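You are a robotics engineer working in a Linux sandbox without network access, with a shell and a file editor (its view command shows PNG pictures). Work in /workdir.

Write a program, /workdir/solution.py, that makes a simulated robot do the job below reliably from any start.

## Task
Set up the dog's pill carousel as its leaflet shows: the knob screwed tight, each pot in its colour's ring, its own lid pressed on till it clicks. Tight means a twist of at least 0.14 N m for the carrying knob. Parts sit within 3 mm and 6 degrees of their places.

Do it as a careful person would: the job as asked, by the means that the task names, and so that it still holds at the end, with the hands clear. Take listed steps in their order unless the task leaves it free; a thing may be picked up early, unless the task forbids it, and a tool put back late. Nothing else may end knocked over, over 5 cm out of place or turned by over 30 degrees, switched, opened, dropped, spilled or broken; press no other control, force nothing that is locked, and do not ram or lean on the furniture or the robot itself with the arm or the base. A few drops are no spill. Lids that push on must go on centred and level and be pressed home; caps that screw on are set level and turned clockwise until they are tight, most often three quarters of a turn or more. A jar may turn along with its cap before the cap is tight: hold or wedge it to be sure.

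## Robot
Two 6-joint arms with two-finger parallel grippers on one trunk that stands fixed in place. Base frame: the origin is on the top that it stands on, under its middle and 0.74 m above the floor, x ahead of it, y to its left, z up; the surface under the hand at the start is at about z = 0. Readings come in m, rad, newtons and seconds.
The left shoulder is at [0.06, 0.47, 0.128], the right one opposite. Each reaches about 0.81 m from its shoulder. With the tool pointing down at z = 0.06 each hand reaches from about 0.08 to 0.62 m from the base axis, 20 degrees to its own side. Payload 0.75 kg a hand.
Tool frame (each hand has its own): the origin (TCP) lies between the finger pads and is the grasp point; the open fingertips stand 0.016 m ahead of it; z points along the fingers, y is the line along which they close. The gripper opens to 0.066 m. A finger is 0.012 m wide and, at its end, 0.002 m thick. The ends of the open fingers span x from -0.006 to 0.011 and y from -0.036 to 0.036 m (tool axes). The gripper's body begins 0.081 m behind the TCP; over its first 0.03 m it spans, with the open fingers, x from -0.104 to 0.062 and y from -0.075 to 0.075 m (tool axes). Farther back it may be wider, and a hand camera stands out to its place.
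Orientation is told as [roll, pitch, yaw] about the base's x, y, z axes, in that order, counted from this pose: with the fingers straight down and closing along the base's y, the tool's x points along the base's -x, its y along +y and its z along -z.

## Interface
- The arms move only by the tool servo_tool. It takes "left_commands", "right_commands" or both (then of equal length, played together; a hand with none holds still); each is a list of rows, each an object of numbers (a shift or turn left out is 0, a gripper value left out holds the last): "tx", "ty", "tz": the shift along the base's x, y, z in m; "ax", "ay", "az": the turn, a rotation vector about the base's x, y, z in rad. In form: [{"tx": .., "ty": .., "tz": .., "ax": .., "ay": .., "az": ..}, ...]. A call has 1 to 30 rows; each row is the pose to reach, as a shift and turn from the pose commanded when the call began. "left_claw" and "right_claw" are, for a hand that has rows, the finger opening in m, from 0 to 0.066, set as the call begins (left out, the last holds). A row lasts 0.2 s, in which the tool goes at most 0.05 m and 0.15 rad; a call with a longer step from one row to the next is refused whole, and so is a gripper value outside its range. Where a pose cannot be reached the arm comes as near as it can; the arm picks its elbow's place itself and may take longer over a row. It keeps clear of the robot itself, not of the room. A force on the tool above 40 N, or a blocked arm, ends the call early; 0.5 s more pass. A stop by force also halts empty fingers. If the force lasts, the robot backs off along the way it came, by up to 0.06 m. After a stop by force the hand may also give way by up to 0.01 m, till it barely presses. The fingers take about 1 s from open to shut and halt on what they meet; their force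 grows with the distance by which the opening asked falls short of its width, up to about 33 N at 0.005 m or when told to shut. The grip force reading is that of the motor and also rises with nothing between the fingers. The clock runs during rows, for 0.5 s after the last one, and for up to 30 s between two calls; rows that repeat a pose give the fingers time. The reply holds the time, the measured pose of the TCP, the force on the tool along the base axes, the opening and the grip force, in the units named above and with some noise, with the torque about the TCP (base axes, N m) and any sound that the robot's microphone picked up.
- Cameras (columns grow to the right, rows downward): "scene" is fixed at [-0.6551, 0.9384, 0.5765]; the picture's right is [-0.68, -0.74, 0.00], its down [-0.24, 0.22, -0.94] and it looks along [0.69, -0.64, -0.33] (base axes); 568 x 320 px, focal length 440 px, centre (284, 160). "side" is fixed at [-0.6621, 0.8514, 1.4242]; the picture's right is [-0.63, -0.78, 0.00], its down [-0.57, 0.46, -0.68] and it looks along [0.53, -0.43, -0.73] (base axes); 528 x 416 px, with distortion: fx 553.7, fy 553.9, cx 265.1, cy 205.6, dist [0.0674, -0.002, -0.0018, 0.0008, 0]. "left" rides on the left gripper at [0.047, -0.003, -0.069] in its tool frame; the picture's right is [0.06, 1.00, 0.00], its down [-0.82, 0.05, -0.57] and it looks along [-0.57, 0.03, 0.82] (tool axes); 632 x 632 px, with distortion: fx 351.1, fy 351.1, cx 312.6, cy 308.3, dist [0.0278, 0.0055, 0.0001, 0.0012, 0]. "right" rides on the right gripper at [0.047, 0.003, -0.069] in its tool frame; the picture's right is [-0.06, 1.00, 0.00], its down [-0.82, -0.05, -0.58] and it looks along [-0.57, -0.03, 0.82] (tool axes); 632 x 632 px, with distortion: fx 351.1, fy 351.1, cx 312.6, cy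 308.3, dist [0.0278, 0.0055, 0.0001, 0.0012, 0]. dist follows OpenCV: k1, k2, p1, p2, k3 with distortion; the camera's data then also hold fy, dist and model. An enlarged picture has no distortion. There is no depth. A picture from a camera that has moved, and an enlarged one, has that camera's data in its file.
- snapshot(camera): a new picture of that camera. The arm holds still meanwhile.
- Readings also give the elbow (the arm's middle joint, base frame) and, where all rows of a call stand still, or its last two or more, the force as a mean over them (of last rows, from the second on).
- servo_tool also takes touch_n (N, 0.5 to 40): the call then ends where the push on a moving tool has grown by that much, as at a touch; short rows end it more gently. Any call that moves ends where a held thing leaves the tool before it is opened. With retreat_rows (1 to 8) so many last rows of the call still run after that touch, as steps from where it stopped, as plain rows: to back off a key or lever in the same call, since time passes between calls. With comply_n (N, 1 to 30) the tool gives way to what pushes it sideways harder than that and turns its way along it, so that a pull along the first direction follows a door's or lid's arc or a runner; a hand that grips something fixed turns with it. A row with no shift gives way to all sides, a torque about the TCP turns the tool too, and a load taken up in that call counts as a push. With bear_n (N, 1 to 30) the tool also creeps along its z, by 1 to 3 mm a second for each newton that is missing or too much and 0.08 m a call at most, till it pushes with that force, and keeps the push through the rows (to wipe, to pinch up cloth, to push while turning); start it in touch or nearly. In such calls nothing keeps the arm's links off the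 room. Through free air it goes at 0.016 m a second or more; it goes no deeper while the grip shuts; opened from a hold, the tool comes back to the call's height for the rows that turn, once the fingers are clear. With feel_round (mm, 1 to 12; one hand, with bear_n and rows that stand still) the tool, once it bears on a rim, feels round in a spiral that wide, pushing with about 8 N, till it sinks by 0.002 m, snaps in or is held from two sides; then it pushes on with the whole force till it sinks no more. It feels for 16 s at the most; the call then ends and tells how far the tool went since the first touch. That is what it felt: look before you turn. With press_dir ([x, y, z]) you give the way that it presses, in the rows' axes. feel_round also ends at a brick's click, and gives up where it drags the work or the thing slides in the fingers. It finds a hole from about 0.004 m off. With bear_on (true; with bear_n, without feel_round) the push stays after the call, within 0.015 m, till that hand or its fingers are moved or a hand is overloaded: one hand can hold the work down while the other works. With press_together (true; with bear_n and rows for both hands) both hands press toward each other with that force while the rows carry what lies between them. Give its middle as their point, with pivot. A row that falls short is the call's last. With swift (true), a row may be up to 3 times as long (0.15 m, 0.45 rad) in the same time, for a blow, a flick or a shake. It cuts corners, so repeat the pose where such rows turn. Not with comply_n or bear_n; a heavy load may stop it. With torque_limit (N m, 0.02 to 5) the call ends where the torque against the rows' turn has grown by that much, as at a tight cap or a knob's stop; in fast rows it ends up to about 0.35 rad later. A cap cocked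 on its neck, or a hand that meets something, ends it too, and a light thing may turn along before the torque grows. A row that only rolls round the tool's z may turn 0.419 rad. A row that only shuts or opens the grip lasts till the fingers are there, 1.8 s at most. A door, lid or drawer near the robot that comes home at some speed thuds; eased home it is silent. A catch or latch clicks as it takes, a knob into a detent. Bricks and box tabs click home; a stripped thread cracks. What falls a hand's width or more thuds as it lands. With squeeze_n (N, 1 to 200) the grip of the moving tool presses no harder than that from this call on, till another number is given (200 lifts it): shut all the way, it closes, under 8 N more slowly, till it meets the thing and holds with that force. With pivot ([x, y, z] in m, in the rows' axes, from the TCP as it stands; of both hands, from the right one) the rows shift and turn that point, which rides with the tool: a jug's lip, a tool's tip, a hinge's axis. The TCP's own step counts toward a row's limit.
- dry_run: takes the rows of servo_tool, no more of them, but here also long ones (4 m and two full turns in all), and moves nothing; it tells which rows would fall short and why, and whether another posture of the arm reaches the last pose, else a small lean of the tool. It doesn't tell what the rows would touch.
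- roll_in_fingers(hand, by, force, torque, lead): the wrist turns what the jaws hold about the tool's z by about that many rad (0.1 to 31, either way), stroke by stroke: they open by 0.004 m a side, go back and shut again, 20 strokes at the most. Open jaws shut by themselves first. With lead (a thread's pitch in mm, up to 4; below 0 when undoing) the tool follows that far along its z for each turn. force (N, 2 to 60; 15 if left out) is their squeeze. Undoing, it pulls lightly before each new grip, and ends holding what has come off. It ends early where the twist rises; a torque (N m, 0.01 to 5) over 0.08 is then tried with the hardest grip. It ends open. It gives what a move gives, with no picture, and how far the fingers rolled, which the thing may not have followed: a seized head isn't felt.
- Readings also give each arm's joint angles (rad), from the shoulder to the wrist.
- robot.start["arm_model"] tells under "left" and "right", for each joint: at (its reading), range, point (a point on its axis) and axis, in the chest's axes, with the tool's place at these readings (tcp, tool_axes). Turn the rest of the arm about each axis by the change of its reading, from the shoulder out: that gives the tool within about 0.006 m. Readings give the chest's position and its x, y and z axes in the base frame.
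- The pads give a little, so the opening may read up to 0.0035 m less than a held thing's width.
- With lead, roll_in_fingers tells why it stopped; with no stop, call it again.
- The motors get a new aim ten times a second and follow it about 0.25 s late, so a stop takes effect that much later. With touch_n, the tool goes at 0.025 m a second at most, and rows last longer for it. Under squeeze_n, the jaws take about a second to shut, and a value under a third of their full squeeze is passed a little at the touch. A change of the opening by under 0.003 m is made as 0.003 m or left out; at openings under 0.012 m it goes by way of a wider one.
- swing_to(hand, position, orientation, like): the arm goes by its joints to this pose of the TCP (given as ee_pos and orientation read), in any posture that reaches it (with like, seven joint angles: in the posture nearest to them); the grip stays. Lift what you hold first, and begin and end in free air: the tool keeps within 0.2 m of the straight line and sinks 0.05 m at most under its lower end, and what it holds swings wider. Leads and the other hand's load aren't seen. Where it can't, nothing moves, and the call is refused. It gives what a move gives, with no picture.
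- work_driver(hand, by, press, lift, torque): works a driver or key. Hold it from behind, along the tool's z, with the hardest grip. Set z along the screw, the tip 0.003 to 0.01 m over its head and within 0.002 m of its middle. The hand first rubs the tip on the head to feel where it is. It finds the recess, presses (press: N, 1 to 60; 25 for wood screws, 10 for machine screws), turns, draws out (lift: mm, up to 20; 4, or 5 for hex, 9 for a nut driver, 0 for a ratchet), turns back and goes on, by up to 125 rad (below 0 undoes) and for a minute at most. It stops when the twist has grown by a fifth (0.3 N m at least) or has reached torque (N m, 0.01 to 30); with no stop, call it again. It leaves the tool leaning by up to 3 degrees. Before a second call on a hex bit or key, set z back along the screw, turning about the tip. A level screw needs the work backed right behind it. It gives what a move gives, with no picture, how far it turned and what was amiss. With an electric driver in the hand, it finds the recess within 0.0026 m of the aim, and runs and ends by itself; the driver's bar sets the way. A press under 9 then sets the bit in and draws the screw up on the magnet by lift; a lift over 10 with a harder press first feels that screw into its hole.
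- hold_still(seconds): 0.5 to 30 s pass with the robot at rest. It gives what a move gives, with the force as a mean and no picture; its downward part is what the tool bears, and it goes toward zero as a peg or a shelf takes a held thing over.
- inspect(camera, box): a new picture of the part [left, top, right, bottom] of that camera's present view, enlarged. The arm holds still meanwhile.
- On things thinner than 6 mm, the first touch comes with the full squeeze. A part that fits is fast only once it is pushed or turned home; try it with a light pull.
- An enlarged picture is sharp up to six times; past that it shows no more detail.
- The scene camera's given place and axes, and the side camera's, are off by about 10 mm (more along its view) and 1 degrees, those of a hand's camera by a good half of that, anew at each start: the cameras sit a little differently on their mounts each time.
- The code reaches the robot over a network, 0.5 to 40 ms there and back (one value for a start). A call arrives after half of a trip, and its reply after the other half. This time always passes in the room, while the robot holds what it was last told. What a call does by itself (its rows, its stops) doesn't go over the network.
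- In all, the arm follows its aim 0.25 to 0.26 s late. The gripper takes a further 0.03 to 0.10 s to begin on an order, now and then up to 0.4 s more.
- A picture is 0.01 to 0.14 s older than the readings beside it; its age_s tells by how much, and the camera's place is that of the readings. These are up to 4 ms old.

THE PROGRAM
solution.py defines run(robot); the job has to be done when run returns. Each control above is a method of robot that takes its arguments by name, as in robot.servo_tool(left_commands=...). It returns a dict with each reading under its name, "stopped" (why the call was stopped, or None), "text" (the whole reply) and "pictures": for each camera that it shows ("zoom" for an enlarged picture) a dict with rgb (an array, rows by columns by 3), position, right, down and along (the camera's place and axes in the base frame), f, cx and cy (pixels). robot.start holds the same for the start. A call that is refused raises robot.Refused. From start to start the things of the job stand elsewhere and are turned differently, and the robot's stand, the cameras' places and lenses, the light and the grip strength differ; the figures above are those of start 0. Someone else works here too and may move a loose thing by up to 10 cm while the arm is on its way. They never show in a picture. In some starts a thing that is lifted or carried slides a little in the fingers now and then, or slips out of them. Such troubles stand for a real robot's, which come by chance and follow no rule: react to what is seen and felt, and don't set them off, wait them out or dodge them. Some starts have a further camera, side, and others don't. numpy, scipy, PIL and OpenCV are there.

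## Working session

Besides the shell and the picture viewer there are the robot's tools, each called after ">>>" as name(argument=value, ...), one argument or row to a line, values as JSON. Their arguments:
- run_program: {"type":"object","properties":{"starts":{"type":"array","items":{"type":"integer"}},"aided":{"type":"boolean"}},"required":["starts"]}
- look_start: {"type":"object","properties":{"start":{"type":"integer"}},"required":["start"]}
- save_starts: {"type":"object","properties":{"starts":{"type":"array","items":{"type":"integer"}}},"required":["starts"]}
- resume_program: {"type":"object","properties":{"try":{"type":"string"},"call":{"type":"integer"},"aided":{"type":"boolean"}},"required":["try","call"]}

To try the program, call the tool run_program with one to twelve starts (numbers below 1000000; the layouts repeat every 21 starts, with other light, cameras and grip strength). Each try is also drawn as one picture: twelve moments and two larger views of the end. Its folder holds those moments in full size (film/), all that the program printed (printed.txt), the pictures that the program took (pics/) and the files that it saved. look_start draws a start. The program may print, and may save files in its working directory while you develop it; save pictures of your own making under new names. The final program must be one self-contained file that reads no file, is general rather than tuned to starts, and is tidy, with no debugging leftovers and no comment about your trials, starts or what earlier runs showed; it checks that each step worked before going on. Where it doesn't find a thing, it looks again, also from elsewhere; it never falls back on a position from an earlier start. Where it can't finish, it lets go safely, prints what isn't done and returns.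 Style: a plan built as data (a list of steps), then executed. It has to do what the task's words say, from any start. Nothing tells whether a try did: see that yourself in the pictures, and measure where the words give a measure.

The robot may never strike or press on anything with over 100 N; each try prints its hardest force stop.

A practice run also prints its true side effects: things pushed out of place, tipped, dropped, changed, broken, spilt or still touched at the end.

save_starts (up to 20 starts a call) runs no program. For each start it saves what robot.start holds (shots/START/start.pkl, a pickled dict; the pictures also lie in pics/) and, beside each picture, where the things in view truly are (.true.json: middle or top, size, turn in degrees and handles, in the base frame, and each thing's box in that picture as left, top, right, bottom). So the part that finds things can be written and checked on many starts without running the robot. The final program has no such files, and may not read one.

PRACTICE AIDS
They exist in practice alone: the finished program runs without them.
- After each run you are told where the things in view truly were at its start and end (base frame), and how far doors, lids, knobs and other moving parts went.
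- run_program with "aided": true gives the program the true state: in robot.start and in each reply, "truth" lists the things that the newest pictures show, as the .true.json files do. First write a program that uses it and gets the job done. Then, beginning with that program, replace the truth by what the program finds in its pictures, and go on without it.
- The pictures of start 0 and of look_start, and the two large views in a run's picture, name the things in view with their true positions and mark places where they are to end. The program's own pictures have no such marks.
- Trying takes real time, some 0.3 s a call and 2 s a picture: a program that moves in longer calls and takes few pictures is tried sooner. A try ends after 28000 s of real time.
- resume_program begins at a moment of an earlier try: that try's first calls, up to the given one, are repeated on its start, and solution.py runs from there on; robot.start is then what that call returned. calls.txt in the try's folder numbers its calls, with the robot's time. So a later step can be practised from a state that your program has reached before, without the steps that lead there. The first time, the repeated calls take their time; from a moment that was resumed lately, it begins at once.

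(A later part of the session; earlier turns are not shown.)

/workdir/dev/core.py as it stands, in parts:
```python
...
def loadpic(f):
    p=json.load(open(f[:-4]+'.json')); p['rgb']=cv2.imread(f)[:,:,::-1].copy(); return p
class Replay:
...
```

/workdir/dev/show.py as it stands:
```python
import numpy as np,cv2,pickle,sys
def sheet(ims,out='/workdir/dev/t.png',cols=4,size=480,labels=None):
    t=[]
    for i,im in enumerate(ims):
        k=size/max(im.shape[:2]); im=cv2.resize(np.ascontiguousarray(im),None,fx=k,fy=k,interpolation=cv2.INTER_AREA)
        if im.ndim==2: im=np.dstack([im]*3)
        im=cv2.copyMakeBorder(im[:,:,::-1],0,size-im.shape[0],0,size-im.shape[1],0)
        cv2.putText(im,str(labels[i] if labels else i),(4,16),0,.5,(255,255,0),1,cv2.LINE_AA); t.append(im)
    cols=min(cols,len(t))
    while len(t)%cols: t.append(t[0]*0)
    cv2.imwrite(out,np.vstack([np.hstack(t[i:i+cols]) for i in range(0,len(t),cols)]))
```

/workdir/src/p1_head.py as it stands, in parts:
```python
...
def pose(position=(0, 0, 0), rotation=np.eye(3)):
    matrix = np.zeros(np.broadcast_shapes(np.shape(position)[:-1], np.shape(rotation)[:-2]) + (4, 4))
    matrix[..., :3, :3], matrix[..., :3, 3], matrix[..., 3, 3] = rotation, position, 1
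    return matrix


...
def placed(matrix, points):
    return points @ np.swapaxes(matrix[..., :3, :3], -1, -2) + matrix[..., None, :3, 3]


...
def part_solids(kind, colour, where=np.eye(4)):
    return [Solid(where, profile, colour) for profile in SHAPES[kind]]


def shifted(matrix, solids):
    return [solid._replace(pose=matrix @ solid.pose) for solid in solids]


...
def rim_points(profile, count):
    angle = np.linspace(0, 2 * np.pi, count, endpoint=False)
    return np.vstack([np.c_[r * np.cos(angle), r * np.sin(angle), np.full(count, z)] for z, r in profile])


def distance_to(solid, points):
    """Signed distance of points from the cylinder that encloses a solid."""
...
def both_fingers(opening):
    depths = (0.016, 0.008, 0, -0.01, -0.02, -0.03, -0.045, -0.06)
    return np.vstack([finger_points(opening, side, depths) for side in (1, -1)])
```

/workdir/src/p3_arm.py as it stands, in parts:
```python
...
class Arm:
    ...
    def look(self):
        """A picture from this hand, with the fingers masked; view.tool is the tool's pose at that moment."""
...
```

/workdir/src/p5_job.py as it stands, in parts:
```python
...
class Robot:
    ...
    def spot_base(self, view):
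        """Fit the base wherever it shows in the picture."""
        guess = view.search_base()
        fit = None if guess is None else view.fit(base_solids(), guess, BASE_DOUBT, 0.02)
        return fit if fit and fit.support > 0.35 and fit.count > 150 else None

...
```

```bash
cd /workdir; cut -c1-170 runs/019_start0/out.txt | grep -v '^calib' | grep -v 'torque grew' | grep -vE '^  (turn|refit|base|at grip)' | sed -n '/the blue pot direct/,$p' | head -170
```

```text
the blue pot direct left 0.76 inf lean 0.0 at [0.256 0.044 0.017] to [ 0.171 -0.012  0.052] q [[-1.14, 0.71, 1.3, 0.0, 1.13, 0.78], [-1.35, 0.76, 1.14, 0.0, 1.24, -0.07]]
  held 0.68 0.75 114 [  0.1   0.1   0.5  -0.1 -12.2   0. ] 0.0343
  held 0.49 0.55 68 [-0.4 -0.2  0.  -0.2  3.   0. ] 0.0343
  over [-0.1 -1.3 25.9]
  held 0.52 0.71 50 [-0.3 -0.1  0.1 -0.1 -2.9  0. ] 0.0343
  over [-0.  -0.3 14.7]
  enter [ 0.2 -0.8  9.9] [0.0, 1.2, 7.0]
  rest [-0.5  0.5  5.4] [0.2, -1.3, 2.2]
  held 0.75 0.79 48 [-0.5 -0.4 -0.5  0.1 33.4  0. ] 0.034
  over [-0.1 -0.2 15.5]
  enter [-0.  -0.6  9.7] [-0.4, 0.1, 6.9]
  rest [-0.7  1.   6.1] [-1.1, -1.1, 2.1]
  held 0.69 0.69 48 [-0.5 -0.2 -0.1  0.3 20.1 -0. ] 0.034
  over [-0.1  0.1 15.4]
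  enter [-0.2 -0.1  8.9] [-1.0, -0.6, 10.5]
  rest [-0.9  1.5  4.2] [0.5, -1.0, 1.7]
  held 0.71 0.73 48 [-0.1  0.   0.2  0.3  5.3 -0. ] 0.034
  over [-0.1  0.2 14.3]
  enter [-0.2 -0.6  9.1] [0.5, 0.3, 9.3]
  rest [-0.9  1.5  4.2] [-0.1, -1.7, 2.0]
TROUBLE seat the blue pot the blue pot does not go in 1258.2
  held 0.32 0.64 112 [-0.9 -1.9 -2.1 -0.2 28.7  0. ] 0.034
  SLID
  down [ 0.4  0.3  1.7  0.6  0.9 -0.6] [2.0, -0.2, 5.7]
  found base [ 0.192 -0.066  0.   ] 0.58
the blue pot direct left 0.75 inf lean 0.0 at [0.29  0.091 0.017] to [ 0.171 -0.012  0.052] q [[-1.03, 0.64, 1.43, 0.0, 1.08, 0.03], [-1.34, 0.76, 1.14, 0.0, 1.24, -0.07]
  held 0.93 0.97 111 [-0.1  0.1  0.  -1.9 10.2  0. ] 0.034
  held 0.56 0.67 62 [-0.2  0.4  0.4  0.1 -4.5  0. ] 0.034
  over [ 1.6 -0.7 25.6]
  held 0.69 0.71 51 [-0.4 -0.6 -0.9 -0.6 14.1 -0. ] 0.034
  over [ 0.3 -0.7 14.9]
  enter [-0.2 -0.6  9.9] [-0.9, 0.9, 7.7]
  rest [-0.6  0.9  5.7] [0.4, -0.1, 0.5]
  held 0.73 0.65 48 [-0.2 -0.1 -0.4 -0.4  7.3 -0. ] 0.034
  over [ 0.   0.4 14.4]
  enter [-0.2  0.3  7.4] [-0.2, 0.2, 1.9]
  rest [-0.6 -0.3  0. ] [0.6, -4.0, 11.0]
  seat the blue pot 0.88 60 [ 0.6  0.3 -0.5 -9.1  7.6  0. ]
the purple pot direct right 1.38 inf lean 0.08 at [ 0.436 -0.018  0.018] to [ 0.222 -0.016  0.052] q [[0.87, 1.12, 0.55, 0.01, 1.4, -0.18], [1.22, 0.77, 1.13, 0.03, 1.32,
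  held 0.88 0.91 111 [-0.1  0.  -0.1 -2.3 14.3  0. ] 0.0345
  held 0.65 0.64 74 [-0.3 -0.2  0.2  0.2 10.6 -0. ] 0.0345
  over [ 0.3  0.1 25.1]
  held 0.81 0.81 53 [-0.2 -0.1  0.2 -0.   5.4 -0. ] 0.0345
  over [-0.2 -0.  14.9]
  enter [ 1.1 -0.   8. ] [0.5, 1.4, 2.2]
  rest [1.4 0.3 0.3] [1.4, 1.8, 11.8]
  seat the purple pot 0.82 68 [ 0.  -0.7  0.5 -7.5  5.8 -0. ]
the pink pot direct left 0.82 inf lean 0.0 at [0.162 0.185 0.017] to [ 0.25  -0.059  0.052] q [[-1.23, 0.25, 2.02, 0.0, 0.87, -0.01], [-1.23, 1.04, 0.64, 0.0, 1.46, 1.45]
  held 0.69 0.73 113 [  0.2   0.    0.1  -2.  -20.6   0. ] 0.0345
  held 0.62 0.63 60 [-0.   0.1 -0.  -0.3  9.7 -0. ] 0.0345
  over [-0.3 -0.  24.2]
  held 0.84 0.82 50 [-0.4 -0.1 -0.1 -0.4 24.3 -0. ] 0.0345
  over [-0.1 -0.6 14.7]
  enter [-0.  -0.2 10.3] [0.8, -3.1, 7.2]
  rest [-0.  -0.2 10.3] [-2.2, 5.7, 3.3]
  held 0.94 0.94 49 [-0.1 -0.1 -0.  -0.3 11.4 -0. ] 0.0343
  over [-0.2 -0.5 14.8]
  enter [ 0.1 -0.4 10.1] [1.5, -1.7, 11.6]
  rest [ 0.1 -0.4 10.1] [-1.7, 1.6, 7.7]
  held 0.96 0.94 49 [-0.1 -0.2 -0.1 -0.3 10.8 -0. ] 0.0343
  over [ 0.3  0.4 14.5]
  enter [ 0.4 -0.1 10.4] [-1.0, 2.2, 6.2]
  rest [-0.3  1.   4.3] [0.6, -1.4, 1.8]
  held 0.76 0.8 51 [-0.4 -0.2 -0.  -0.3 25.1 -0. ] 0.0343
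  over [-0.1 -0.2 15.5]
  enter [-0.   0.4  6.1] [1.3, -0.5, 0.7]
  rest [-0.2 -0.   0.4] [1.4, -5.9, 9.9]
  seat the pink pot 0.41 61 [ 0.1  0.   0.9 -5.4  3.3 -0. ]
the red lid direct right 0.3 inf lean 0.0 at [ 0.178 -0.354  0.006] to [ 0.235 -0.106  0.063] q [[0.77, -0.14, 2.5, 0.0, 0.78, 0.07], [1.12, 0.47, 1.58, 0.0, 1.09, -0.92]
  held 0.99 1.0 125 [ 0.   0.  -0.2  0.7 -3.6 -0. ] 0.0413
  held 0.61 0.65 85 [ 1.7  1.  -1.3 -0.1 68.3 -0. ] 0.0413
  over [ 0.9 -0.6 20.7]
  held 0.7 0.7 76 [-0.1 -0.1  0.3 -2.   8.8  0. ] 0.0413
  over [-0.1 -0.5 12.4]
  enter [0.9 0.5 6. ] [0.1, -0.9, 6.0]
  rest [0.8 1.4 2.5] [0.5, 0.0, 7.8]
  press 12 [-0.5 -0.7 -0.4] [1.8, 1.1, 9.7] [0.02, 0.04, 0.0]
  press 16 [-0.  -1.1 -1.4] [1.5, 1.6, 14.4] [-0.04, 0.08, -0.03]
  press 20 [ 0.3 -1.2 -1.7] [0.3, 0.2, 17.8] [0.05, 0.03, -0.01]
  !! right 1438.8 snap None
  press 24 [ 0.4 -1.7 -2.5] [0.2, 0.9, 20.2] [-0.05, 0.03, 0.01]
  seat the red lid 0.82 88 [-0.3 -0.3  0.9  5.8  1.7 -0. ]
the orange lid direct right 0.34 inf lean 0.0 at [ 0.426 -0.188  0.006] to [ 0.188 -0.125  0.063] q [[0.66, 0.71, 1.35, -0.0, 1.08, -0.21], [1.21, 0.36, 1.74, 0.0, 1.04, 
  held 0.77 0.84 124 [  0.3   0.1  -0.6  -1.1 -38.9  -0. ] 0.0413
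  held 0.51 0.48 88 [-0.1 -0.2  0.2 -0.3  7.9  0. ] 0.0413
  over [ 0.8  0.5 22.5]
  held 0.63 0.71 76 [  0.5   0.7  -1.   -1.9 -17.3   0. ] 0.0413
  over [ 0.3  0.2 12.7]
  enter [-0.8  0.1  3.4] [1.5, 0.2, 2.2]
  rest [-0.2 -0.1  2.4] [0.0, 1.9, 10.6]
  press 12 [ 0.  -0.   0.1] [0.1, -0.7, 10.6] [-0.07, 0.05, -0.03]
  press 16 [-0.  -0.1 -0. ] [1.8, 2.8, 14.2] [-0.02, 0.04, -0.01]
  !! right 1466.4 snap None
  press 20 [ 0.1 -0.2 -1. ] [0.8, 0.4, 17.6] [-0.13, 0.08, 0.02]
  seat the orange lid 0.56 87 [-0.2 -0.6  0.7 -7.2 -3.7  0. ]
the yellow lid direct right 0.38 inf lean 0.0 at [ 0.057 -0.211  0.006] to [ 0.144 -0.1    0.063] q [[1.58, 0.16, 2.19, -0.0, 0.79, 0.01], [1.35, 0.39, 1.69, -0.0, 1.05, 
  held 0.95 0.93 126 [ 0.   0.  -0.1  3.2 -5.  -0. ] 0.0408
  held 0.69 0.68 87 [-0.1  0.1 -0.1  3.2  4.6 -0. ] 0.0408
  over [-0.2  0.9 21.9]
  held 0.78 0.82 78 [-0.1  0.2 -0.2  4.   1.2 -0. ] 0.0408
  over [-0.1 -0.4 12.4]
  enter [1.1 0.7 8. ] [0.7, -1.7, 12.9]
  rest [0.8 0.  7.2] [-0.6, -0.4, 7.5]
  held 0.66 0.73 76 [ 0.1 -0.6 -0.1 -3.2  4.5 -0. ] 0.0408
  over [-0.   0.4 12.3]
  enter [-0.1  0.4  3.2] [1.1, 0.0, 2.3]
  rest [0.5 0.5 2.7] [0.3, 2.1, 5.9]
  press 12 [ 0.   0.2 -0.7] [-0.7, -0.2, 9.5] [-0.07, -0.04, -0.01]
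  press 16 [-0.1 -0.3 -1.5] [1.1, 1.4, 17.4] [0.13, 0.02, 0.01]
  press 20 [ 0.  -0.  -1.6] [0.5, 1.6, 20.0] [-0.06, 0.02, 0.01]
  !! right 1500.3 snap None
  press 24 [-0.5 -0.4 -2.3] [-1.0, -0.1, 19.8] [-0.11, 0.0, -0.01]
  seat the yellow lid 0.88 89 [ -0.4  -0.2   0.9 -13.  -15.8  -0. ]
the green lid direct right 0.44 inf lean 0.0 at [ 0.371 -0.481  0.006] to [ 0.135 -0.05   0.063] q [[-0.04, 0.3, 2.0, -0.0, 0.83, -0.04], [1.4, 0.53, 1.48, -0.01, 1.13, 2
  held 0.96 0.98 124 [ 0.1 -0.  -0.2  3.4 -4.8  0. ] 0.0413
  held 0.71 0.76 87 [  0.3   0.2  -0.4  -0.8 -20.3  -0. ] 0.0413
  over [-1.2  0.3 20.4]
  held 0.75 0.82 76 [  0.6   0.3  -0.7  -2.3 -31.3  -0. ] 0.0413
  over [ 0.  -0.4 11.8]
  enter [0.4 0.2 2.8] [-0.4, 0.2, 1.6]
  rest [0.2 0.2 2.3] [-0.6, -3.0, 7.4]
  press 12 [ 0.1 -0.5 -0.2] [0.2, 3.1, 12.1] [0.09, 0.02, -0.04]
  press 16 [-0.  -0.4 -0.2] [0.1, -1.1, 13.6] [0.04, 0.03, 0.02]
  press 20 [-0.1 -0.6 -0.3] [1.5, 3.2, 17.6] [0.17, -0.05, -0.01]
  !! right 1532.7 snap None
  press 24 [ 0.   0.2 -2.3] [-0.3, 1.3, 20.7] [-0.05, -0.01, -0.02]
  seat the green lid 0.85 89 [  0.5   0.1   0.7   1.2 -15.7   0. ]
the blue lid direct right 0.75 inf lean 0.0 at [ 0.338 -0.395  0.006] to [ 0.17  -0.012  0.063] q [[0.26, 0.24, 2.09, -0.0, 0.81, -0.09], [1.34, 0.67, 1.26, -0.01, 1.22, 
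  held 0.83 0.83 126 [  0.2   0.   -0.2   1.2 -25.9  -0. ] 0.0413
  held 0.74 0.71 86 [-0.1 -0.   0.4 -1.7  1.5  0. ] 0.0413
  over [ 1.5  0.3 21.5]
  held 0.82 0.85 77 [ 0.   0.   0.2  1.5 -7.6 -0. ] 0.0413
  over [-0.6 -0.  12.3]
  enter [-0.   1.1  2.4] [0.6, 1.0, 1.4]
  rest [0.1 1.6 1.9] [-0.9, -2.5, 6.0]
  press 12 [-0.2 -0.6 -0.2] [1.1, 5.4, 12.1] [0.05, -0.04, -0.02]
  press 16 [ 0.3  0.6 -0.4] [-0.2, -1.6, 12.8] [-0.11, 0.08, 0.03]
  !! right 1566.2 snap None
  press 20 [ 0.3 -0.6 -1.2] [1.8, 4.7, 17.8] [0.08, 0.01, 0.0]
  seat the blue lid 0.7 89 [ 0.1 -0.3  0.6 -5.  -9.1 -0. ]
the purple lid direct right 0.46 inf lean 0.0 at [ 0.202 -0.511  0.006] to [ 0.221 -0.015  0.063] q [[-0.28, -0.21, 2.55, 0.0, 0.8, 0.07], [1.23, 0.71, 1.19, -0.01, 1.24,
  held 0.88 0.89 124 [  0.1  -0.1  -0.2   0.3 -11.4   0. ] 0.0413
  held 0.61 0.77 84 [  4.1  -1.1  -3.   -2.8 113.3   0. ] 0.0413
  over [ 1.1 -0.3 19.4]
  held 0.71 0.78 76 [ 0.8 -0.2 -0.6 -0.6  4.3  0. ] 0.0413
  over [ 0.4  0.1 11.6]
  enter [1.1 1.1 8.4] [0.2, 1.4, 9.2]
  rest [1.5 1.3 8.4] [0.5, 0.0, 9.2]
  held 0.79 0.83 71 [ 0.9 -0.3 -0.6 -0.  22.3  0. ] 0.0413
  over [ 0.2 -0.4 12.5]
  enter [1.  0.5 8.1] [1.1, 0.6, 4.5]
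  rest [ 1.  -0.2  3.3] [0.5, 1.5, 1.4]
  press 12 [ 0.1 -0.3 -1.5] [-0.3, -0.1, 10.5] [0.21, -0.01, 0.02]
  !! right 1609.8 snap None
  press 16 [ 0.3 -0.  -2.7] [1.8, 5.4, 15.8] [0.03, 0.03, -0.02]
  seat the purple lid 0.97 86 [ 0.5  0.2  0.9 -8.5  8.1  0. ]
the pink lid direct right 1.64 inf lean 0.0 at [ 0.248 -0.377  0.006] to [ 0.249 -0.057  0.064] q [[0.46, 0.01, 2.36, 0.0, 0.77, -0.06], [1.14, 0.62, 1.34, -0.0, 1.19, -1
  held 0.6 0.62 128 [ 0.1  0.1 -0.2  3.  -9.5 -0. ] 0.0413
  held 0.55 0.58 88 [  0.1  -0.   -0.1   0.6 -12.    0. ] 0.0413
  over [ 1.2 -0.3 21.5]
  held 0.79 0.78 80 [  0.1   0.   -0.1   1.7 -10.4   0. ] 0.0413
  over [-0.   0.7 12. ]
  enter [0.3 0.  3.9] [1.3, 0.4, 3.9]
  rest [0.6 0.6 3.4] [-0.5, -1.7, 4.8]
  press 12 [-0.1 -1.3 -1.5] [2.9, 4.1, 12.7] [0.01, 0.02, 0.03]
  press 16 [ 0.4 -0.9 -1.7] [-0.1, -0.7, 13.3] [-0.12, 0.0, -0.06]
  !! right 1649.5 snap None
  press 20 [ 0.9 -1.2 -2.8] [1.5, 2.3, 17.9] [-0.08, -0.02, -0.04]
  seat the pink lid 0.4 89 [ 0.2 -0.5  0.9  0.2  2.5 -0. ]
END []
```

```bash
cd /workdir; grep snapshot runs/019_start0/calls.txt | cat -n | awk '$2>=681 && $2<=720'; ls runs/019_start0/pics | sed -n '150,200p' | tr '\n' ' '; sed -n 683,700p runs/019_start0/calls.txt; python - <<'EOF'
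import numpy as np
L=[l.split() for l in open('/workdir/runs/019_start0/calls.txt')]
L=[l for l in L if l[0].isdigit()]
t=np.array([float(l[1]) for l in L]); k=[l[3] for l in L]
print(len(t), t[-1])
EOF
```

```text
    89	681 1007.4 s snapshot
    90	683 1008.8 s snapshot
    91	686 1019.0 s snapshot
    92	688 1020.1 s snapshot
    93	697 1028.3 s snapshot
    94	706 1036.4 s snapshot
    95	715 1044.4 s snapshot
113_right.png 1140_right.json 1140_right.png 1145_right.json 1145_right.png 1158_right.json 1158_right.png 1161_right.json 1161_right.png 1164_right.json 1164_right.png 1168_right.json 1168_right.png 116_right.json 116_right.png 1170_right.json 1170_right.png 1172_right.json 1172_right.png 1174_right.json 1174_right.png 1186_right.json 1186_right.png 1189_right.json 1189_right.png 1192_right.json 1192_right.png 1197_right.json 1197_right.png 1199_right.json 1199_right.png 119_right.json 119_right.png 1201_right.json 1201_right.png 1203_right.json 1203_right.png 1215_right.json 1215_right.png 1218_right.json 1218_right.png 121_right.json 121_right.png 1221_right.json 1221_right.png 1224_right.json 1224_right.png 1226_right.json 1226_right.png 1229_right.json 1229_right.png 683 1008.8 s snapshot
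684 1016.0 s servo_tool
685 1019.0 s servo_tool
686 1019.0 s snapshot
687 1020.1 s servo_tool
688 1020.1 s snapshot
689 1021.2 s servo_tool
690 1022.1 s servo_tool
691 1023.0 s servo_tool
692 1023.9 s servo_tool
693 1024.8 s servo_tool
694 1026.3 s servo_tool
695 1027.4 s servo_tool
696 1028.3 s servo_tool
697 1028.3 s snapshot
698 1029.4 s servo_tool
699 1030.3 s servo_tool
700 1031.2 s servo_tool
1223 1661.3
```

```bash
cd /workdir/dev; ls ../runs/019_start0/pics/*png | sed 's/.*\///' | sort -n | awk -F_ '$1>675 && $1<730' | tr '\n' ' '; cat > pp.py <<'EOF'
import sys,glob,cv2
from show import sheet
run=glob.glob(f'/workdir/runs/{sys.argv[1]}*')[0]; lo,hi=int(sys.argv[2]),int(sys.argv[3])
fs=sorted((int(f.split('/')[-1].split('_')[0]),f) for f in glob.glob(run+'/pics/*.png')); fs=[(n,f) for n,f in fs if lo<=n<=hi]
extra=[f'{run}/film/{x}' for x in sys.argv[4:]]
ims=[cv2.imread(f)[:,:,::-1] for f in [f for _,f in fs]+extra]
sheet(ims,cols=3 if len(ims)<7 else 4,size=520 if len(ims)<7 else 400,labels=[n for n,_ in fs]+sys.argv[4:])
EOF
python pp.py 019_start0 686 725 08_1000s.png
```

```text
683_left.png 693_right.png 696_left.png 699_left.png 702_left.png 704_left.png 707_left.png 710_left.png 722_left.png 727_left.png 
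```

```bash
cd /workdir/dev; cat > pp.py <<'EOF'
"""pp.py RUN t0 t1 [film files]: sheet of the program's pictures between two robot times"""
import sys,glob,cv2
from show import sheet
def pics(name):
    run=glob.glob(f'/workdir/runs/{name}')[0]
    fs=sorted((int(f.split('/')[-1].split('_')[0]),f) for f in glob.glob(run+'/pics/*.png')); fs=[f for n,f in fs if n>0]
    calls=[l.split() for l in open(run+'/calls.txt') if 'snapshot' in l]
    calls=calls[len(calls)-len(fs):]
    return run,[(int(c[0]),float(c[1]),f) for c,f in zip(calls,fs)]
if __name__=='__main__':
    run,P=pics(sys.argv[1]); lo,hi=float(sys.argv[2]),float(sys.argv[3])
    P=[p for p in P if lo<=p[1]<=hi]
    extra=[f'{run}/film/{x}' for x in sys.argv[4:]]
    ims=[cv2.imread(f)[:,:,::-1] for f in [p[2] for p in P]+extra]
    sheet(ims,cols=3 if len(ims)<7 else 4,size=520 if len(ims)<7 else 400,labels=[f'{p[0]} {p[1]}s {p[2].split("/")[-1]}' for p in P]+sys.argv[4:])
EOF
python pp.py 019_start0 1008 1046
```

```text
(no output)
```

View /workdir/dev/t.png

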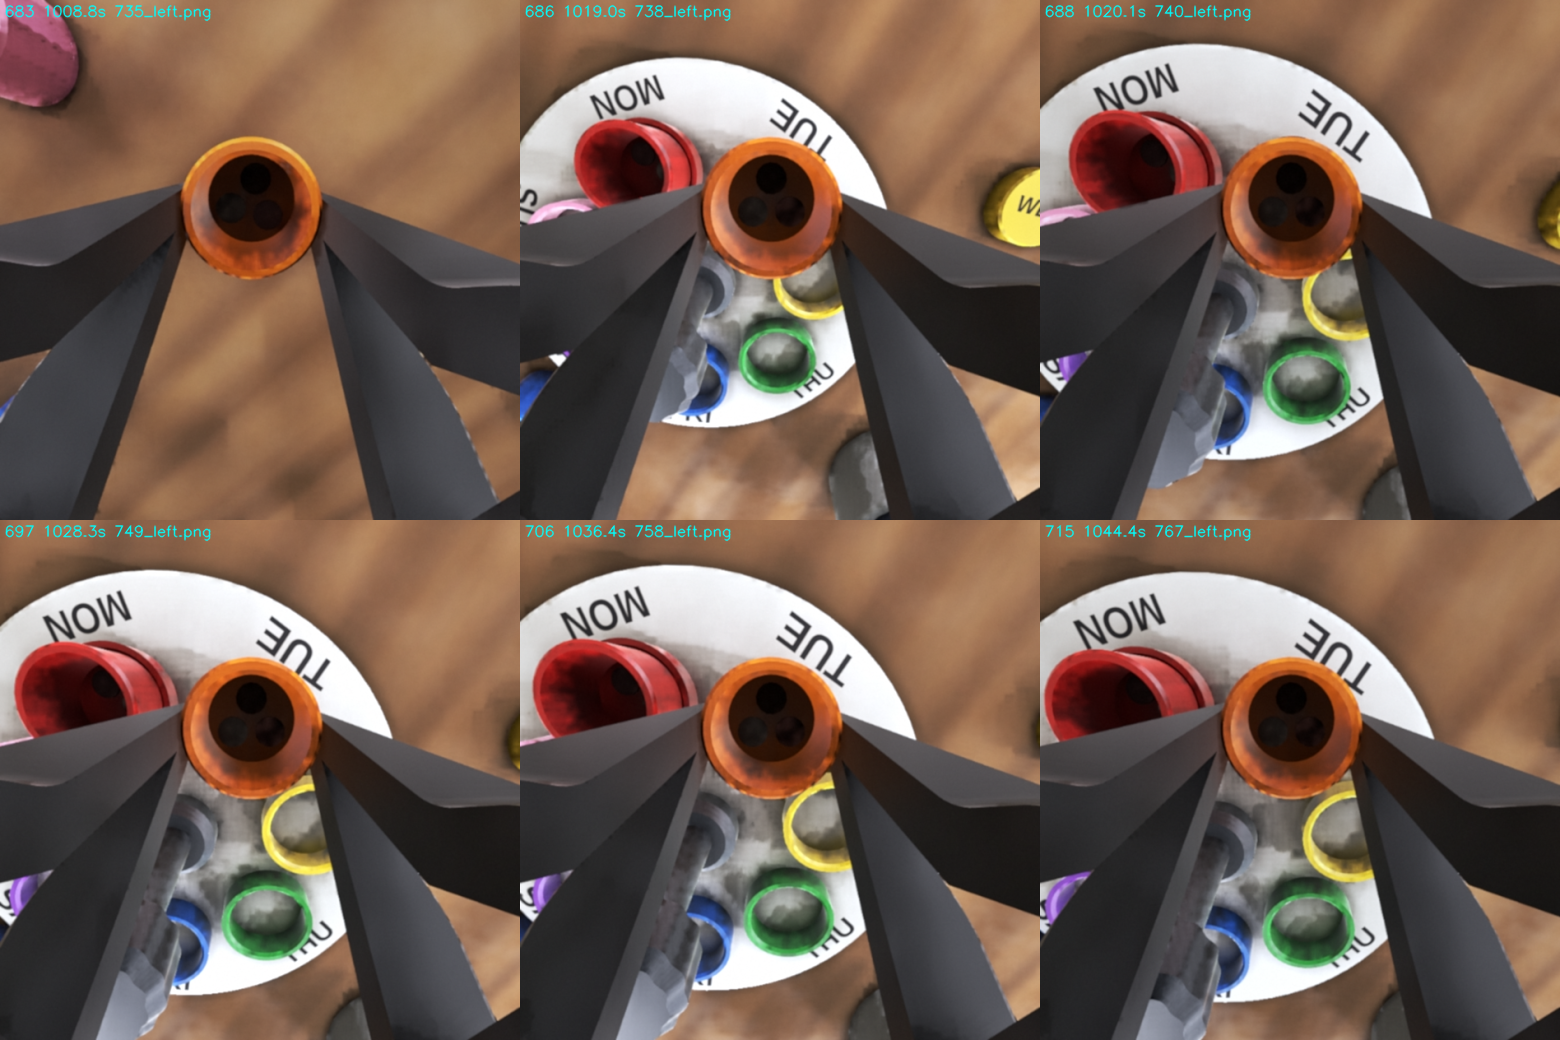

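```bash
cd /workdir/dev; cat > coll.py <<'EOF'
from core import *
from pp import pics
run,P=pics('019_start0'); R=Job(Replay(0)); arm=R.arms[0]; arm.calibrated=True; arm.reply=dict(arm.reply,left_grip_width=.034)
for c,t,f in P:
    if 1020<t<1046:
        R.arms[0].robot.pic=loadpic(f); v=arm.look(); fit=R.spot_base(v); T=inv(v.tool)@fit.pose
        top=placed(T,rim_points([(.0988,.013),(.096,.0158),(.0834,.0158)],24))
        print(c,fit.support,'head top centre',placed(T,np.array([[0,0,.0988]])).round(4),'axis',T[:3,2].round(2))
        print('   min/max',top.min(0).round(4),top.max(0).round(4))
        knob=shifted(T,part_solids('knob','grey',pose(UP*.02)))
        for nm,pts in(('body',BODY_POINTS),('fing',both_fingers(.034))):
            d=np.min([distance_to(s,pts) for s in knob],0); print('   ',nm,d.min().round(4),pts[d.argmin()].round(3))
EOF
python coll.py
```

```text
688 0.5093085106382979 head top centre [[-0.0286 -0.0348 -0.0384]] axis [ 0.32 -0.01 -0.95]
   min/max [-0.0484 -0.0505 -0.0426] [-0.0146 -0.019  -0.0188]
    body 0.0388 [-0.035 -0.025 -0.081]
    fing 0.0009 [-0.014 -0.037 -0.03 ]
697 0.3696808510638298 head top centre [[-0.0308 -0.0392 -0.0449]] axis [ 0.31 -0.04 -0.95]
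   min/max [-0.0505 -0.0547 -0.049 ] [-0.0168 -0.0229 -0.0253]
    body 0.0329 [-0.035 -0.025 -0.081]
    fing 0.0046 [-0.016 -0.039 -0.045]
706 0.41215323645970936 head top centre [[-0.0305 -0.0374 -0.0447]] axis [ 0.3  -0.03 -0.95]
   min/max [-0.0501 -0.053  -0.0487] [-0.0164 -0.0213 -0.0252]
    body 0.0331 [-0.035 -0.025 -0.081]
    fing 0.0044 [-0.014 -0.037 -0.03 ]
715 0.36351531291611183 head top centre [[-0.0327 -0.0389 -0.0491]] axis [ 0.3  -0.04 -0.95]
   min/max [-0.0523 -0.0545 -0.0531] [-0.0185 -0.0226 -0.0297]
    body 0.0293 [-0.035 -0.025 -0.081]
    fing 0.0014 [-0.016 -0.039 -0.045]
```

```bash
cd /workdir; cut -c1-200 runs/019_start3/out.txt | grep -v '^calib' | grep -vE '^  (turn|at grip)' | head -210
```

```text
agree [ 0.0142544  -0.01191499] 1.3902786208911129
[ 0.3294 -0.0699  0.    ] [('the red pot', [0.125, 0.04, 0.017]), ('the orange pot', [0.492, 0.205, 0.017]), ('the yellow pot', [0.351, 0.329, 0.017]), ('the green pot', [0.397, 0.213, 0.017]), ('the 
TROUBLE set the knob on its stud there is no good grip on the knob 196.9
  found base [ 0.329 -0.07   0.   ] 0.75
  found the knob [ 0.217 -0.525  0.017] 0.87
TROUBLE set the knob on its stud there is no good grip on the knob 208.8
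  found base [ 0.33 -0.07  0.  ] 0.76
  found the knob [ 0.217 -0.524  0.017] 0.9
TROUBLE set the knob on its stud there is no good grip on the knob 216.3
  found base [ 0.329 -0.07   0.   ] 0.74
  found the knob [ 0.216 -0.525  0.017] 0.93
TROUBLE set the knob on its stud there is no good grip on the knob 223.6
  found base [ 0.329 -0.07   0.   ] 0.76
  found the knob [ 0.217 -0.524  0.017] 0.91
TROUBLE set the knob on its stud there is no good grip on the knob 230.8
the red pot direct right 0.85 inf lean 0.0 at [0.125 0.04  0.017] to [ 0.388 -0.068  0.052] q [[1.44, 0.86, 1.03, 0.0, 1.25, 0.05], [0.89, 0.85, 0.99, 0.0, 1.31, -2.1]] t 230.8
  refit 0.87 125 [ 1.2  3.  -0.2  1.2 -1.7 -0. ]
  refit 0.89 169 [ 0.4  0.1  0.2 -0.2 -0.5 -0. ]
  refit 0.81 108 [-0.6  0.  -0.4  0.6  1.   0. ]
  held 1.0 0.99 109 [ 0.  -0.1  0.   3.   7.4  0. ] 0.0341
  held 0.47 0.46 66 [-0.2  0.1 -0.2  0.5 20.  -0. ] 0.0341
  base 0.68 600 [-0.1  0.   0.  -0.1 -1.8 -0.5]
  over [ 0.  -1.6 23.6]
  held 0.7 0.74 47 [  0.3   0.1  -0.2   0.1 -10.   -0. ] 0.0341
  base 0.57 680 [ 0.2 -0.1 -0.1 -0.6 -1.3 -0.6]
  over [-1.3 -0.3 14.3]
  enter [ 1.3  2.5 11.7] [0.2, 0.8, 6.5]
  rest [ 1.4  2.5 11.7] [0.8, -0.4, 5.8]
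  held 0.71 0.76 45 [  0.3   0.2  -0.3   0.3 -12.5  -0. ] 0.0341
  base 0.51 690 [-0.1 -0.1  0.   0.7  0.3 -0.3]
  over [-0.3 -0.5 14.9]
  enter [ 0.6  1.7 13. ] [0.4, 1.1, 1.0]
  rest [ 0.7 -0.1  9.8] [1.9, -0.2, 5.4]
  held 0.62 0.64 45 [ 0.2  0.2 -0.3  0.4 -7.4 -0. ] 0.0341
  base 0.54 695 [ 0.  -0.1 -0.   0.  -0.3 -0.3]
  over [ 0.2  0.5 15.5]
  enter [ 0.5  0.6 11. ] [0.3, 0.3, 1.3]
  rest [ 0.9 -1.2  5.5] [3.0, 1.3, 2.1]
  held 0.6 0.6 45 [  0.3   0.2  -0.3   0.3 -11.5  -0. ] 0.0341
  base 0.55 700 [-0.   0.2  0.2  0.6  0.7 -1.1]
  over [-0.2 -0.4 14.2]
  enter [ 1.4  0.5 10. ] [0.6, -0.2, 5.3]
  rest [ 0.8 -0.8  4.9] [1.0, 1.8, 1.7]
TROUBLE seat the red pot the red pot does not go in 280.6
  held 0.94 0.96 109 [  0.2  -0.2   0.2   0.3 -16.5   0. ] 0.0341
  down [-0.6 -1.7  0.4  2.4 -4.3  2.1] [-0.9, -0.9, 9.6]
  found base [ 0.329 -0.07   0.   ] 0.77
the red pot direct right 0.85 inf lean 0.0 at [ 0.351 -0.361  0.017] to [ 0.388 -0.068  0.052] q [[0.36, 0.27, 1.99, 0.0, 0.88, 0.0], [0.89, 0.85, 0.99, 0.0, 1.31, -2.1]] t 299.5
  refit 0.85 122 [ 0.   0.2  0.7  1.9 -1.5 -0. ]
  refit 0.78 169 [ 0.  -0.1 -0.3  0.3 -1.7 -0. ]
  refit 0.9 105 [ 0.5  0.2 -0.1  0.4  1.6  0. ]
  held 0.96 0.93 105 [ -0.1  -0.1   0.1  -0.  -14.2   0. ] 0.0338
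  held 0.57 0.51 60 [-0.3 -0.  -0.1  0.4  7.5 -0. ] 0.0338
  base 0.64 642 [ 0.1 -0.1 -0.  -0.1 -2.  -1.2]
  over [-0.8  1.  24.4]
  held 0.56 0.57 48 [-0.2 -0.1  0.  -0.5  9.9 -0. ] 0.0338
  base 0.56 681 [ 0.1 -0.1 -0.1 -0.1 -0.7 -0.1]
  over [ 0.  -0.7 12.7]
  enter [ 1.   0.4 10.1] [0.4, -0.8, 6.5]
  rest [ 0.8 -0.9  6.7] [1.8, 1.2, 1.7]
  held 0.62 0.69 45 [  0.4   0.3  -0.3  -0.1 -27.9  -0. ] 0.0338
  base 0.51 676 [ 0.2  0.2  0.2  0.6 -0.3 -0.1]
  over [-0.1 -0.5 14.5]
  enter [ 0.3 -0.3  9.7] [-2.1, -3.1, 3.0]
  rest [ 0.4 -0.4  9.6] [2.1, 1.5, 6.2]
  held 0.62 0.67 45 [  0.2   0.2  -0.3  -0.1 -23.1   0. ] 0.0338
  base 0.55 675 [-0.2 -0.1 -0.3 -0.2  0.3 -0.4]
  over [-0.2  0.2 14.3]
  enter [ 0.5  0.7 10.8] [1.7, 0.3, 6.9]
  rest [ 1.4  0.4 10.4] [0.6, 0.1, 3.2]
  held 0.42 0.5 45 [  0.1   0.1  -0.2  -0.3 -19.6  -0. ] 0.0338
  base 0.55 680 [-0.   0.2  0.2 -0.2  0.   0.2]
  over [-0.4  0.2 15.4]
  enter [ 1.2  0.4 10. ] [0.0, 0.0, 5.1]
  rest [ 0.8 -1.1  4.9] [0.2, 0.3, 1.5]
TROUBLE seat the red pot the red pot does not go in 344.6
  held 0.98 0.99 105 [ -0.1   0.    0.   -0.1 -11.4   0. ] 0.0338
  down [-0.3  0.6  0.5 -0.8 -0.8 -0.1] [0.1, 0.8, 8.4]
  found base [ 0.329 -0.07   0.   ] 0.75
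the red pot direct right 0.85 inf lean 0.0 at [ 0.139 -0.03   0.017] to [ 0.387 -0.068  0.052] q [[1.39, 0.65, 1.41, 0.0, 1.09, -0.0], [0.89, 0.85, 0.99, 0.0, 1.3, -2.1]] t 360.5
  refit 0.81 127 [-0.3  0.5  0.   1.2 -0.8  0. ]
  refit 0.86 168 [ 0.1  0.  -0.1  0.9 -1.2 -0. ]
  refit 0.79 109 [-1.4  0.7 -0.3  0.2 -0.3 -0. ]
  held 0.86 0.95 109 [  0.2  -0.2   0.3   0.1 -16.2   0. ] 0.0341
  held 0.46 0.49 63 [-0.1  0.4 -0.6  0.3 17.8 -0. ] 0.0341
  base 0.63 654 [ 0.2  0.1  0.2 -0.1 -1.4 -1.3]
  over [ 0.3  0.4 23.8]
  held 0.6 0.56 48 [ 0.4  0.2 -0.2  0.2 -9.4 -0. ] 0.0341
  base 0.61 674 [-0.3  0.1 -0.3  0.4 -0.9 -0.8]
  over [-0.4  0.1 15.4]
  enter [ 0.5  0.6 10.6] [0.8, 0.0, 10.3]
  rest [ 0.7  0.5 10.4] [0.7, 0.6, 8.2]
  held 0.8 0.8 44 [ 0.3  0.2 -0.2  0.3 -5.   0. ] 0.0341
  base 0.54 691 [ 0.1 -0.2  0.   0.1 -0.5  0. ]
  over [ 0.3 -0.1 14.5]
  enter [ 0.6  0.4 10.4] [-0.8, -2.8, 4.8]
  rest [ 0.7 -0.7  7. ] [4.4, 3.5, 3.0]
  held 0.76 0.8 45 [ 0.3  0.2 -0.2  0.3 -5.9 -0. ] 0.0341
  base 0.56 690 [-0.2  0.1  0.1  0.1  0.3 -0.1]
  over [ 0.3  0.2 15.7]
  enter [ 0.3 -0.8  9.5] [1.2, 0.0, 2.3]
  rest [ 0.7 -1.5  3.7] [3.4, 3.0, 2.6]
  held 0.73 0.73 44 [  0.4   0.2  -0.3   0.3 -10.    0. ] 0.0341
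  base 0.56 687 [ 0.1  0.  -0.2 -0.1 -0.6 -2.5]
  over [ 0.4 -0.1 14.5]
  enter [ 1.5  1.1 10.8] [0.8, 0.7, 9.9]
  rest [ 1.5  1.  10.7] [-1.6, -2.3, 6.4]
TROUBLE seat the red pot the red pot does not go in 407.6
  held 0.96 0.94 108 [ 0.2 -0.1  0.1  2.  -1.2 -0. ] 0.0341
  down [-0.8  1.   0.3 -7.  -4.8  1.3] [-0.1, 0.4, 2.8]
  found base [ 0.329 -0.07   0.   ] 0.75
the red pot direct right 0.85 inf lean 0.0 at [ 0.35  -0.359  0.017] to [ 0.387 -0.069  0.052] q [[0.37, 0.27, 1.99, 0.0, 0.88, 0.01], [0.89, 0.84, 0.99, 0.0, 1.3, -2.1]] t 429.2
  refit 0.91 121 [ 0.3 -0.3  0.4  2.5 -1.6 -0. ]
  refit 0.8 169 [ 0.2  0.3  0.1  1.1 -1.   0. ]
  refit 0.99 107 [ 0.6 -0.2 -0.6  0.8  1.1 -0. ]
  held 0.91 0.9 107 [-0.1  0.  -0.   0.6  4.5 -0. ] 0.0338
  held 0.56 0.55 61 [-0.2  0.3 -0.3  0.1 20.3  0. ] 0.0338
  base 0.63 630 [-0.1  0.2  0.1  0.3 -2.6 -1.2]
  over [ 0.2  0.8 24.2]
  held 0.5 0.52 48 [-0.1 -0.2  0.1 -0.2  4.6  0. ] 0.0338
  base 0.58 675 [-0.2 -0.4 -0.  -1.1 -0.6 -1.4]
  over [-0.1  0.3 14.6]
  enter [ 1.  -0.   9.6] [2.4, 1.6, 7.2]
  rest [ 1.3 -0.1  7.3] [-0.9, -2.3, 2.1]
  held 0.69 0.7 45 [ 0.   0.1 -0.2  0.2 -3.4  0. ] 0.0338
  base 0.53 688 [ 0.2  0.2 -0.1  1.1  0.2 -0.3]
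  over [ 0.2  0.9 16.2]
  enter [ 1.5  1.4 11. ] [1.1, 0.0, 6.6]
  rest [ 1.7  1.2 10.7] [1.2, 1.9, 9.6]
  held 0.69 0.69 45 [ 0.1  0.2 -0.3  0.5 -8.1  0. ] 0.0338
  base 0.53 670 [-0.1 -0.1 -0.1  0.4  0.7  0. ]
  over [ 0.2  0.3 14.8]
  enter [ 1.7  1.6 11. ] [0.1, -0.5, 6.5]
  rest [ 1.6  0.7 10.2] [-0.2, -0.7, 7.7]
  held 0.73 0.71 45 [  0.1   0.3  -0.3   0.5 -10.8  -0. ] 0.0338
  base 0.52 687 [ 0.   0.2  0.4 -0.4 -0.2 -0.6]
  over [-1.2 -1.3 13.7]
  enter [ 0.6  0.5 10. ] [0.4, -0.7, 6.0]
  rest [ 0.5 -0.4  5.1] [1.8, 1.0, 2.1]
TROUBLE seat the red pot the red pot does not go in 478.9
  held 0.4 0.98 109 [  0.   -0.1  -2.1   1.9 -12.3   0. ] 0.0338
  SLID
  down [-0.1  0.8  0.3 -0.1  0.9  0.6] [-1.1, 1.2, 7.9]
  found base [ 0.329 -0.07   0.   ] 0.75
the red pot direct right 0.85 inf lean 0.0 at [ 0.139 -0.03   0.017] to [ 0.387 -0.069  0.052] q [[1.39, 0.65, 1.41, 0.0, 1.08, -0.01], [0.89, 0.84, 0.99, 0.0, 1.3, -2.1]] t 494.9
  refit 0.82 125 [ 0.1  0.8 -0.1  1.6 -1.7 -0. ]
  refit 0.84 171 [-0.1  0.2 -0.3  1.7 -0.8 -0. ]
  refit 0.96 109 [-1.2  0.   0.1  0.3 -0.8 -0. ]
  held 0.94 0.94 109 [ 0.   0.  -0.   2.5  2.8  0. ] 0.0338
  held 0.56 0.55 64 [-0.2  0.3 -0.3  0.7 18.5 -0. ] 0.0338
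  base 0.64 659 [-0.2 -0.2 -0.  -0.1 -2.  -1.1]
  over [ 1.3 -0.1 21.8]
  held 0.84 0.86 45 [ 0.2  0.2 -0.3  0.5 -7.7 -0. ] 0.0338
  base 0.57 677 [-0.   0.2 -0.1  0.5 -0.2 -0.2]
  over [ 0.1  0.2 15.2]
  enter [ 0.9 -0.2 10. ] [1.2, 0.4, 5.9]
  rest [ 0.8 -0.6  5.6] [1.1, 0.2, 1.3]
  held 0.82 0.82 45 [  0.5   0.2  -0.3   0.2 -19.    0. ] 0.0338
  base 0.56 703 [ 0.4 -0.2 -0.  -0.2 -0.3 -1.2]
  over [-0.4 -0.3 12.5]
  enter [ 0.5 -0.6  7.7] [-1.0, -0.5, 2.1]
  rest [ 0.7 -0.7 -0. ] [3.3, 2.0, 10.9]
  base 0.67 719 [-0.1  0.2  0.1 -0.1  1.4  0.7]
  seat the red pot 0.97 59 [-0.7  0.2  0.2  3.   1.3  0. ]
the orange pot relay left 2.95 0.0 lean 0.0 at [0.492 0.205 0.017] to [ 0.14  -0.032  0.032] q [[-0.55, 0.84, 1.08, -0.0, 1.23, -0.03], [-1.41, 0.83, 1.08, 0.0, 1.22, -0.02]] t 479.6
  refit 0.0 126 [ 0.  0.  0.  0. -0. -0.]
TROUBLE seat the orange pot the orange pot has moved 545.5
  found base [ 0.329 -0.07   0.   ] 0.69
the orange pot relay left 2.98 0.23 lean 0.0 at [0.566 0.192 0.016] to [ 0.14  -0.032  0.032] q [[-0.51, 1.14, 0.51, -0.0, 1.49, 1.59], [-1.41, 0.83, 1.08, 0.0, 1.22, -0.02]] t 553.6
  refit 0.83 125 [-0.1  0.3  0.3  0.2  1.   0. ]
  refit 0.72 170 [-0.  -0.  -0.6 -0.   1.8 -0. ]
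  refit 0.88 103 [-1.7  0.7  0.5  0.1 -0.5 -0. ]
  held 0.89 0.93 103 [-0.   0.   0.  -1.6  3.3 -0. ] 0.0346
  held 0.97 0.96 103 [ 0.  -0.  -0.  -1.6 -2.6 -0. ] 0.0346
  down [-0.2  0.4 -0.9 -1.5  1.3 -3.2] [0.1, 1.7, 5.5]
the orange pot direct right 0.79 inf lean 0.0 at [ 0.141 -0.03   0.017] to [ 0.366 -0.115  0.052] q [[1.39, 0.65, 1.41, 0.0, 1.08, -0.01], [0.86, 0.68, 1.29, 0.0, 1.18, -1.26]] t 560.1
  refit 0.8 128 [ 2.7  3.9  0.1  0.4 -1.5  0. ]
  refit 0.77 168 [ 0.2 -0.1 -0.1  0.9 -1.  -0. ]
  refit 0.7 109 [-1.3  1.1  1.2 -0.2  0.1  0. ]
  held 0.82 0.8 109 [  0.   -0.1   0.3   0.7 -18.5  -0. ] 0.0338
  held 0.2 0.27 65 [ -1.9   0.4   0.1  -0.6 -20.8  -0. ] 0.0338
TROUBLE seat the orange pot the orange pot has slipped 603.5
  held 0.82 0.79 109 [  0.   -0.1   0.3   1.4 -12.9   0. ] 0.0338
  down [-0.1  0.5  0.3  0.6 -0.3 -0.3] [-0.7, 1.1, 8.6]
  found base [ 0.329 -0.07   0.   ] 0.72
the orange pot direct right 0.79 inf lean 0.0 at [ 0.14  -0.03   0.017] to [ 0.366 -0.115  0.052] q [[1.39, 0.65, 1.41, 0.0, 1.08, -0.01], [0.86, 0.68, 1.29, 0.0, 1.18, -1.26]] t 617.5
  refit 0.69 123 [ 0.6  0.6 -0.1  0.5 -1.5 -0. ]
  refit 0.78 171 [-0.1 -0.  -0.1  1.4 -2.1 -0. ]
  refit 0.71 106 [-0.2  0.8  0.1 -0.1 -0.3 -0. ]
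  held 0.81 0.79 106 [  0.   -0.    0.1   0.8 -11.5  -0. ] 0.0338
  held 0.15 0.19 66 [ -1.8   0.6   0.6  -1.1 -36.    0. ] 0.0338
TROUBLE seat the orange pot the orange pot has slipped 629.9
  held 0.07 0.83 106 [-0.3 -0.2 -4.9 -0.  -2.3  0. ] 0.0338
  SLID
  down [-1.7 -0.6 -0.7  2.1 -7.6 -1.2] [-1.6, -1.1, 11.8]
  found base [ 0.329 -0.07   0.   ] 0.7
the orange pot direct right 0.79 inf lean 0.0 at [ 0.352 -0.36   0.017] to [ 0.367 -0.115  0.052] q [[0.36, 0.27, 1.98, 0.0, 0.88, 0.01], [0.86, 0.68, 1.28, 0.0, 1.18, -1.25]] t 646.2
  refit 0.78 122 [ 0.1  0.   0.1  1.4 -1.5  0. ]
  refit 0.75 169 [ 0.   0.   0.1  1.2 -1.4  0. ]
  refit 0.97 109 [-0.4  0.4  0.2 -0.9 -0.9  0. ]
  held 0.96 0.97 109 [  0.1  -0.1   0.2   1.3 -18.6   0. ] 0.0338
  held 0.38 0.25 61 [ -0.9   0.5  -0.6  -0.6 -36.3  -0. ] 0.0338
  base 0.71 629 [ 0.   0.2 -0.1  0.9 -0.3  0.3]
  over [ 0.3  0.7 25.2]
  held 0.7 0.66 47 [  0.9   0.2  -0.8  -0.  -28.    0. ] 0.0338
  base 0.69 684 [-0.2 -0.3  0.  -0.2 -0.9 -0.8]
  over [ 0.3 -0.1 14.9]
  enter [ 0.1 -0.8  6.1] [0.2, -0.3, 2.0]
  rest [ 0.5 -0.6  0.2] [0.2, -0.7, 8.9]
  base 0.69 717 [ 0.5 -0.1 -0.1  0.6  0.7 -0.4]
```

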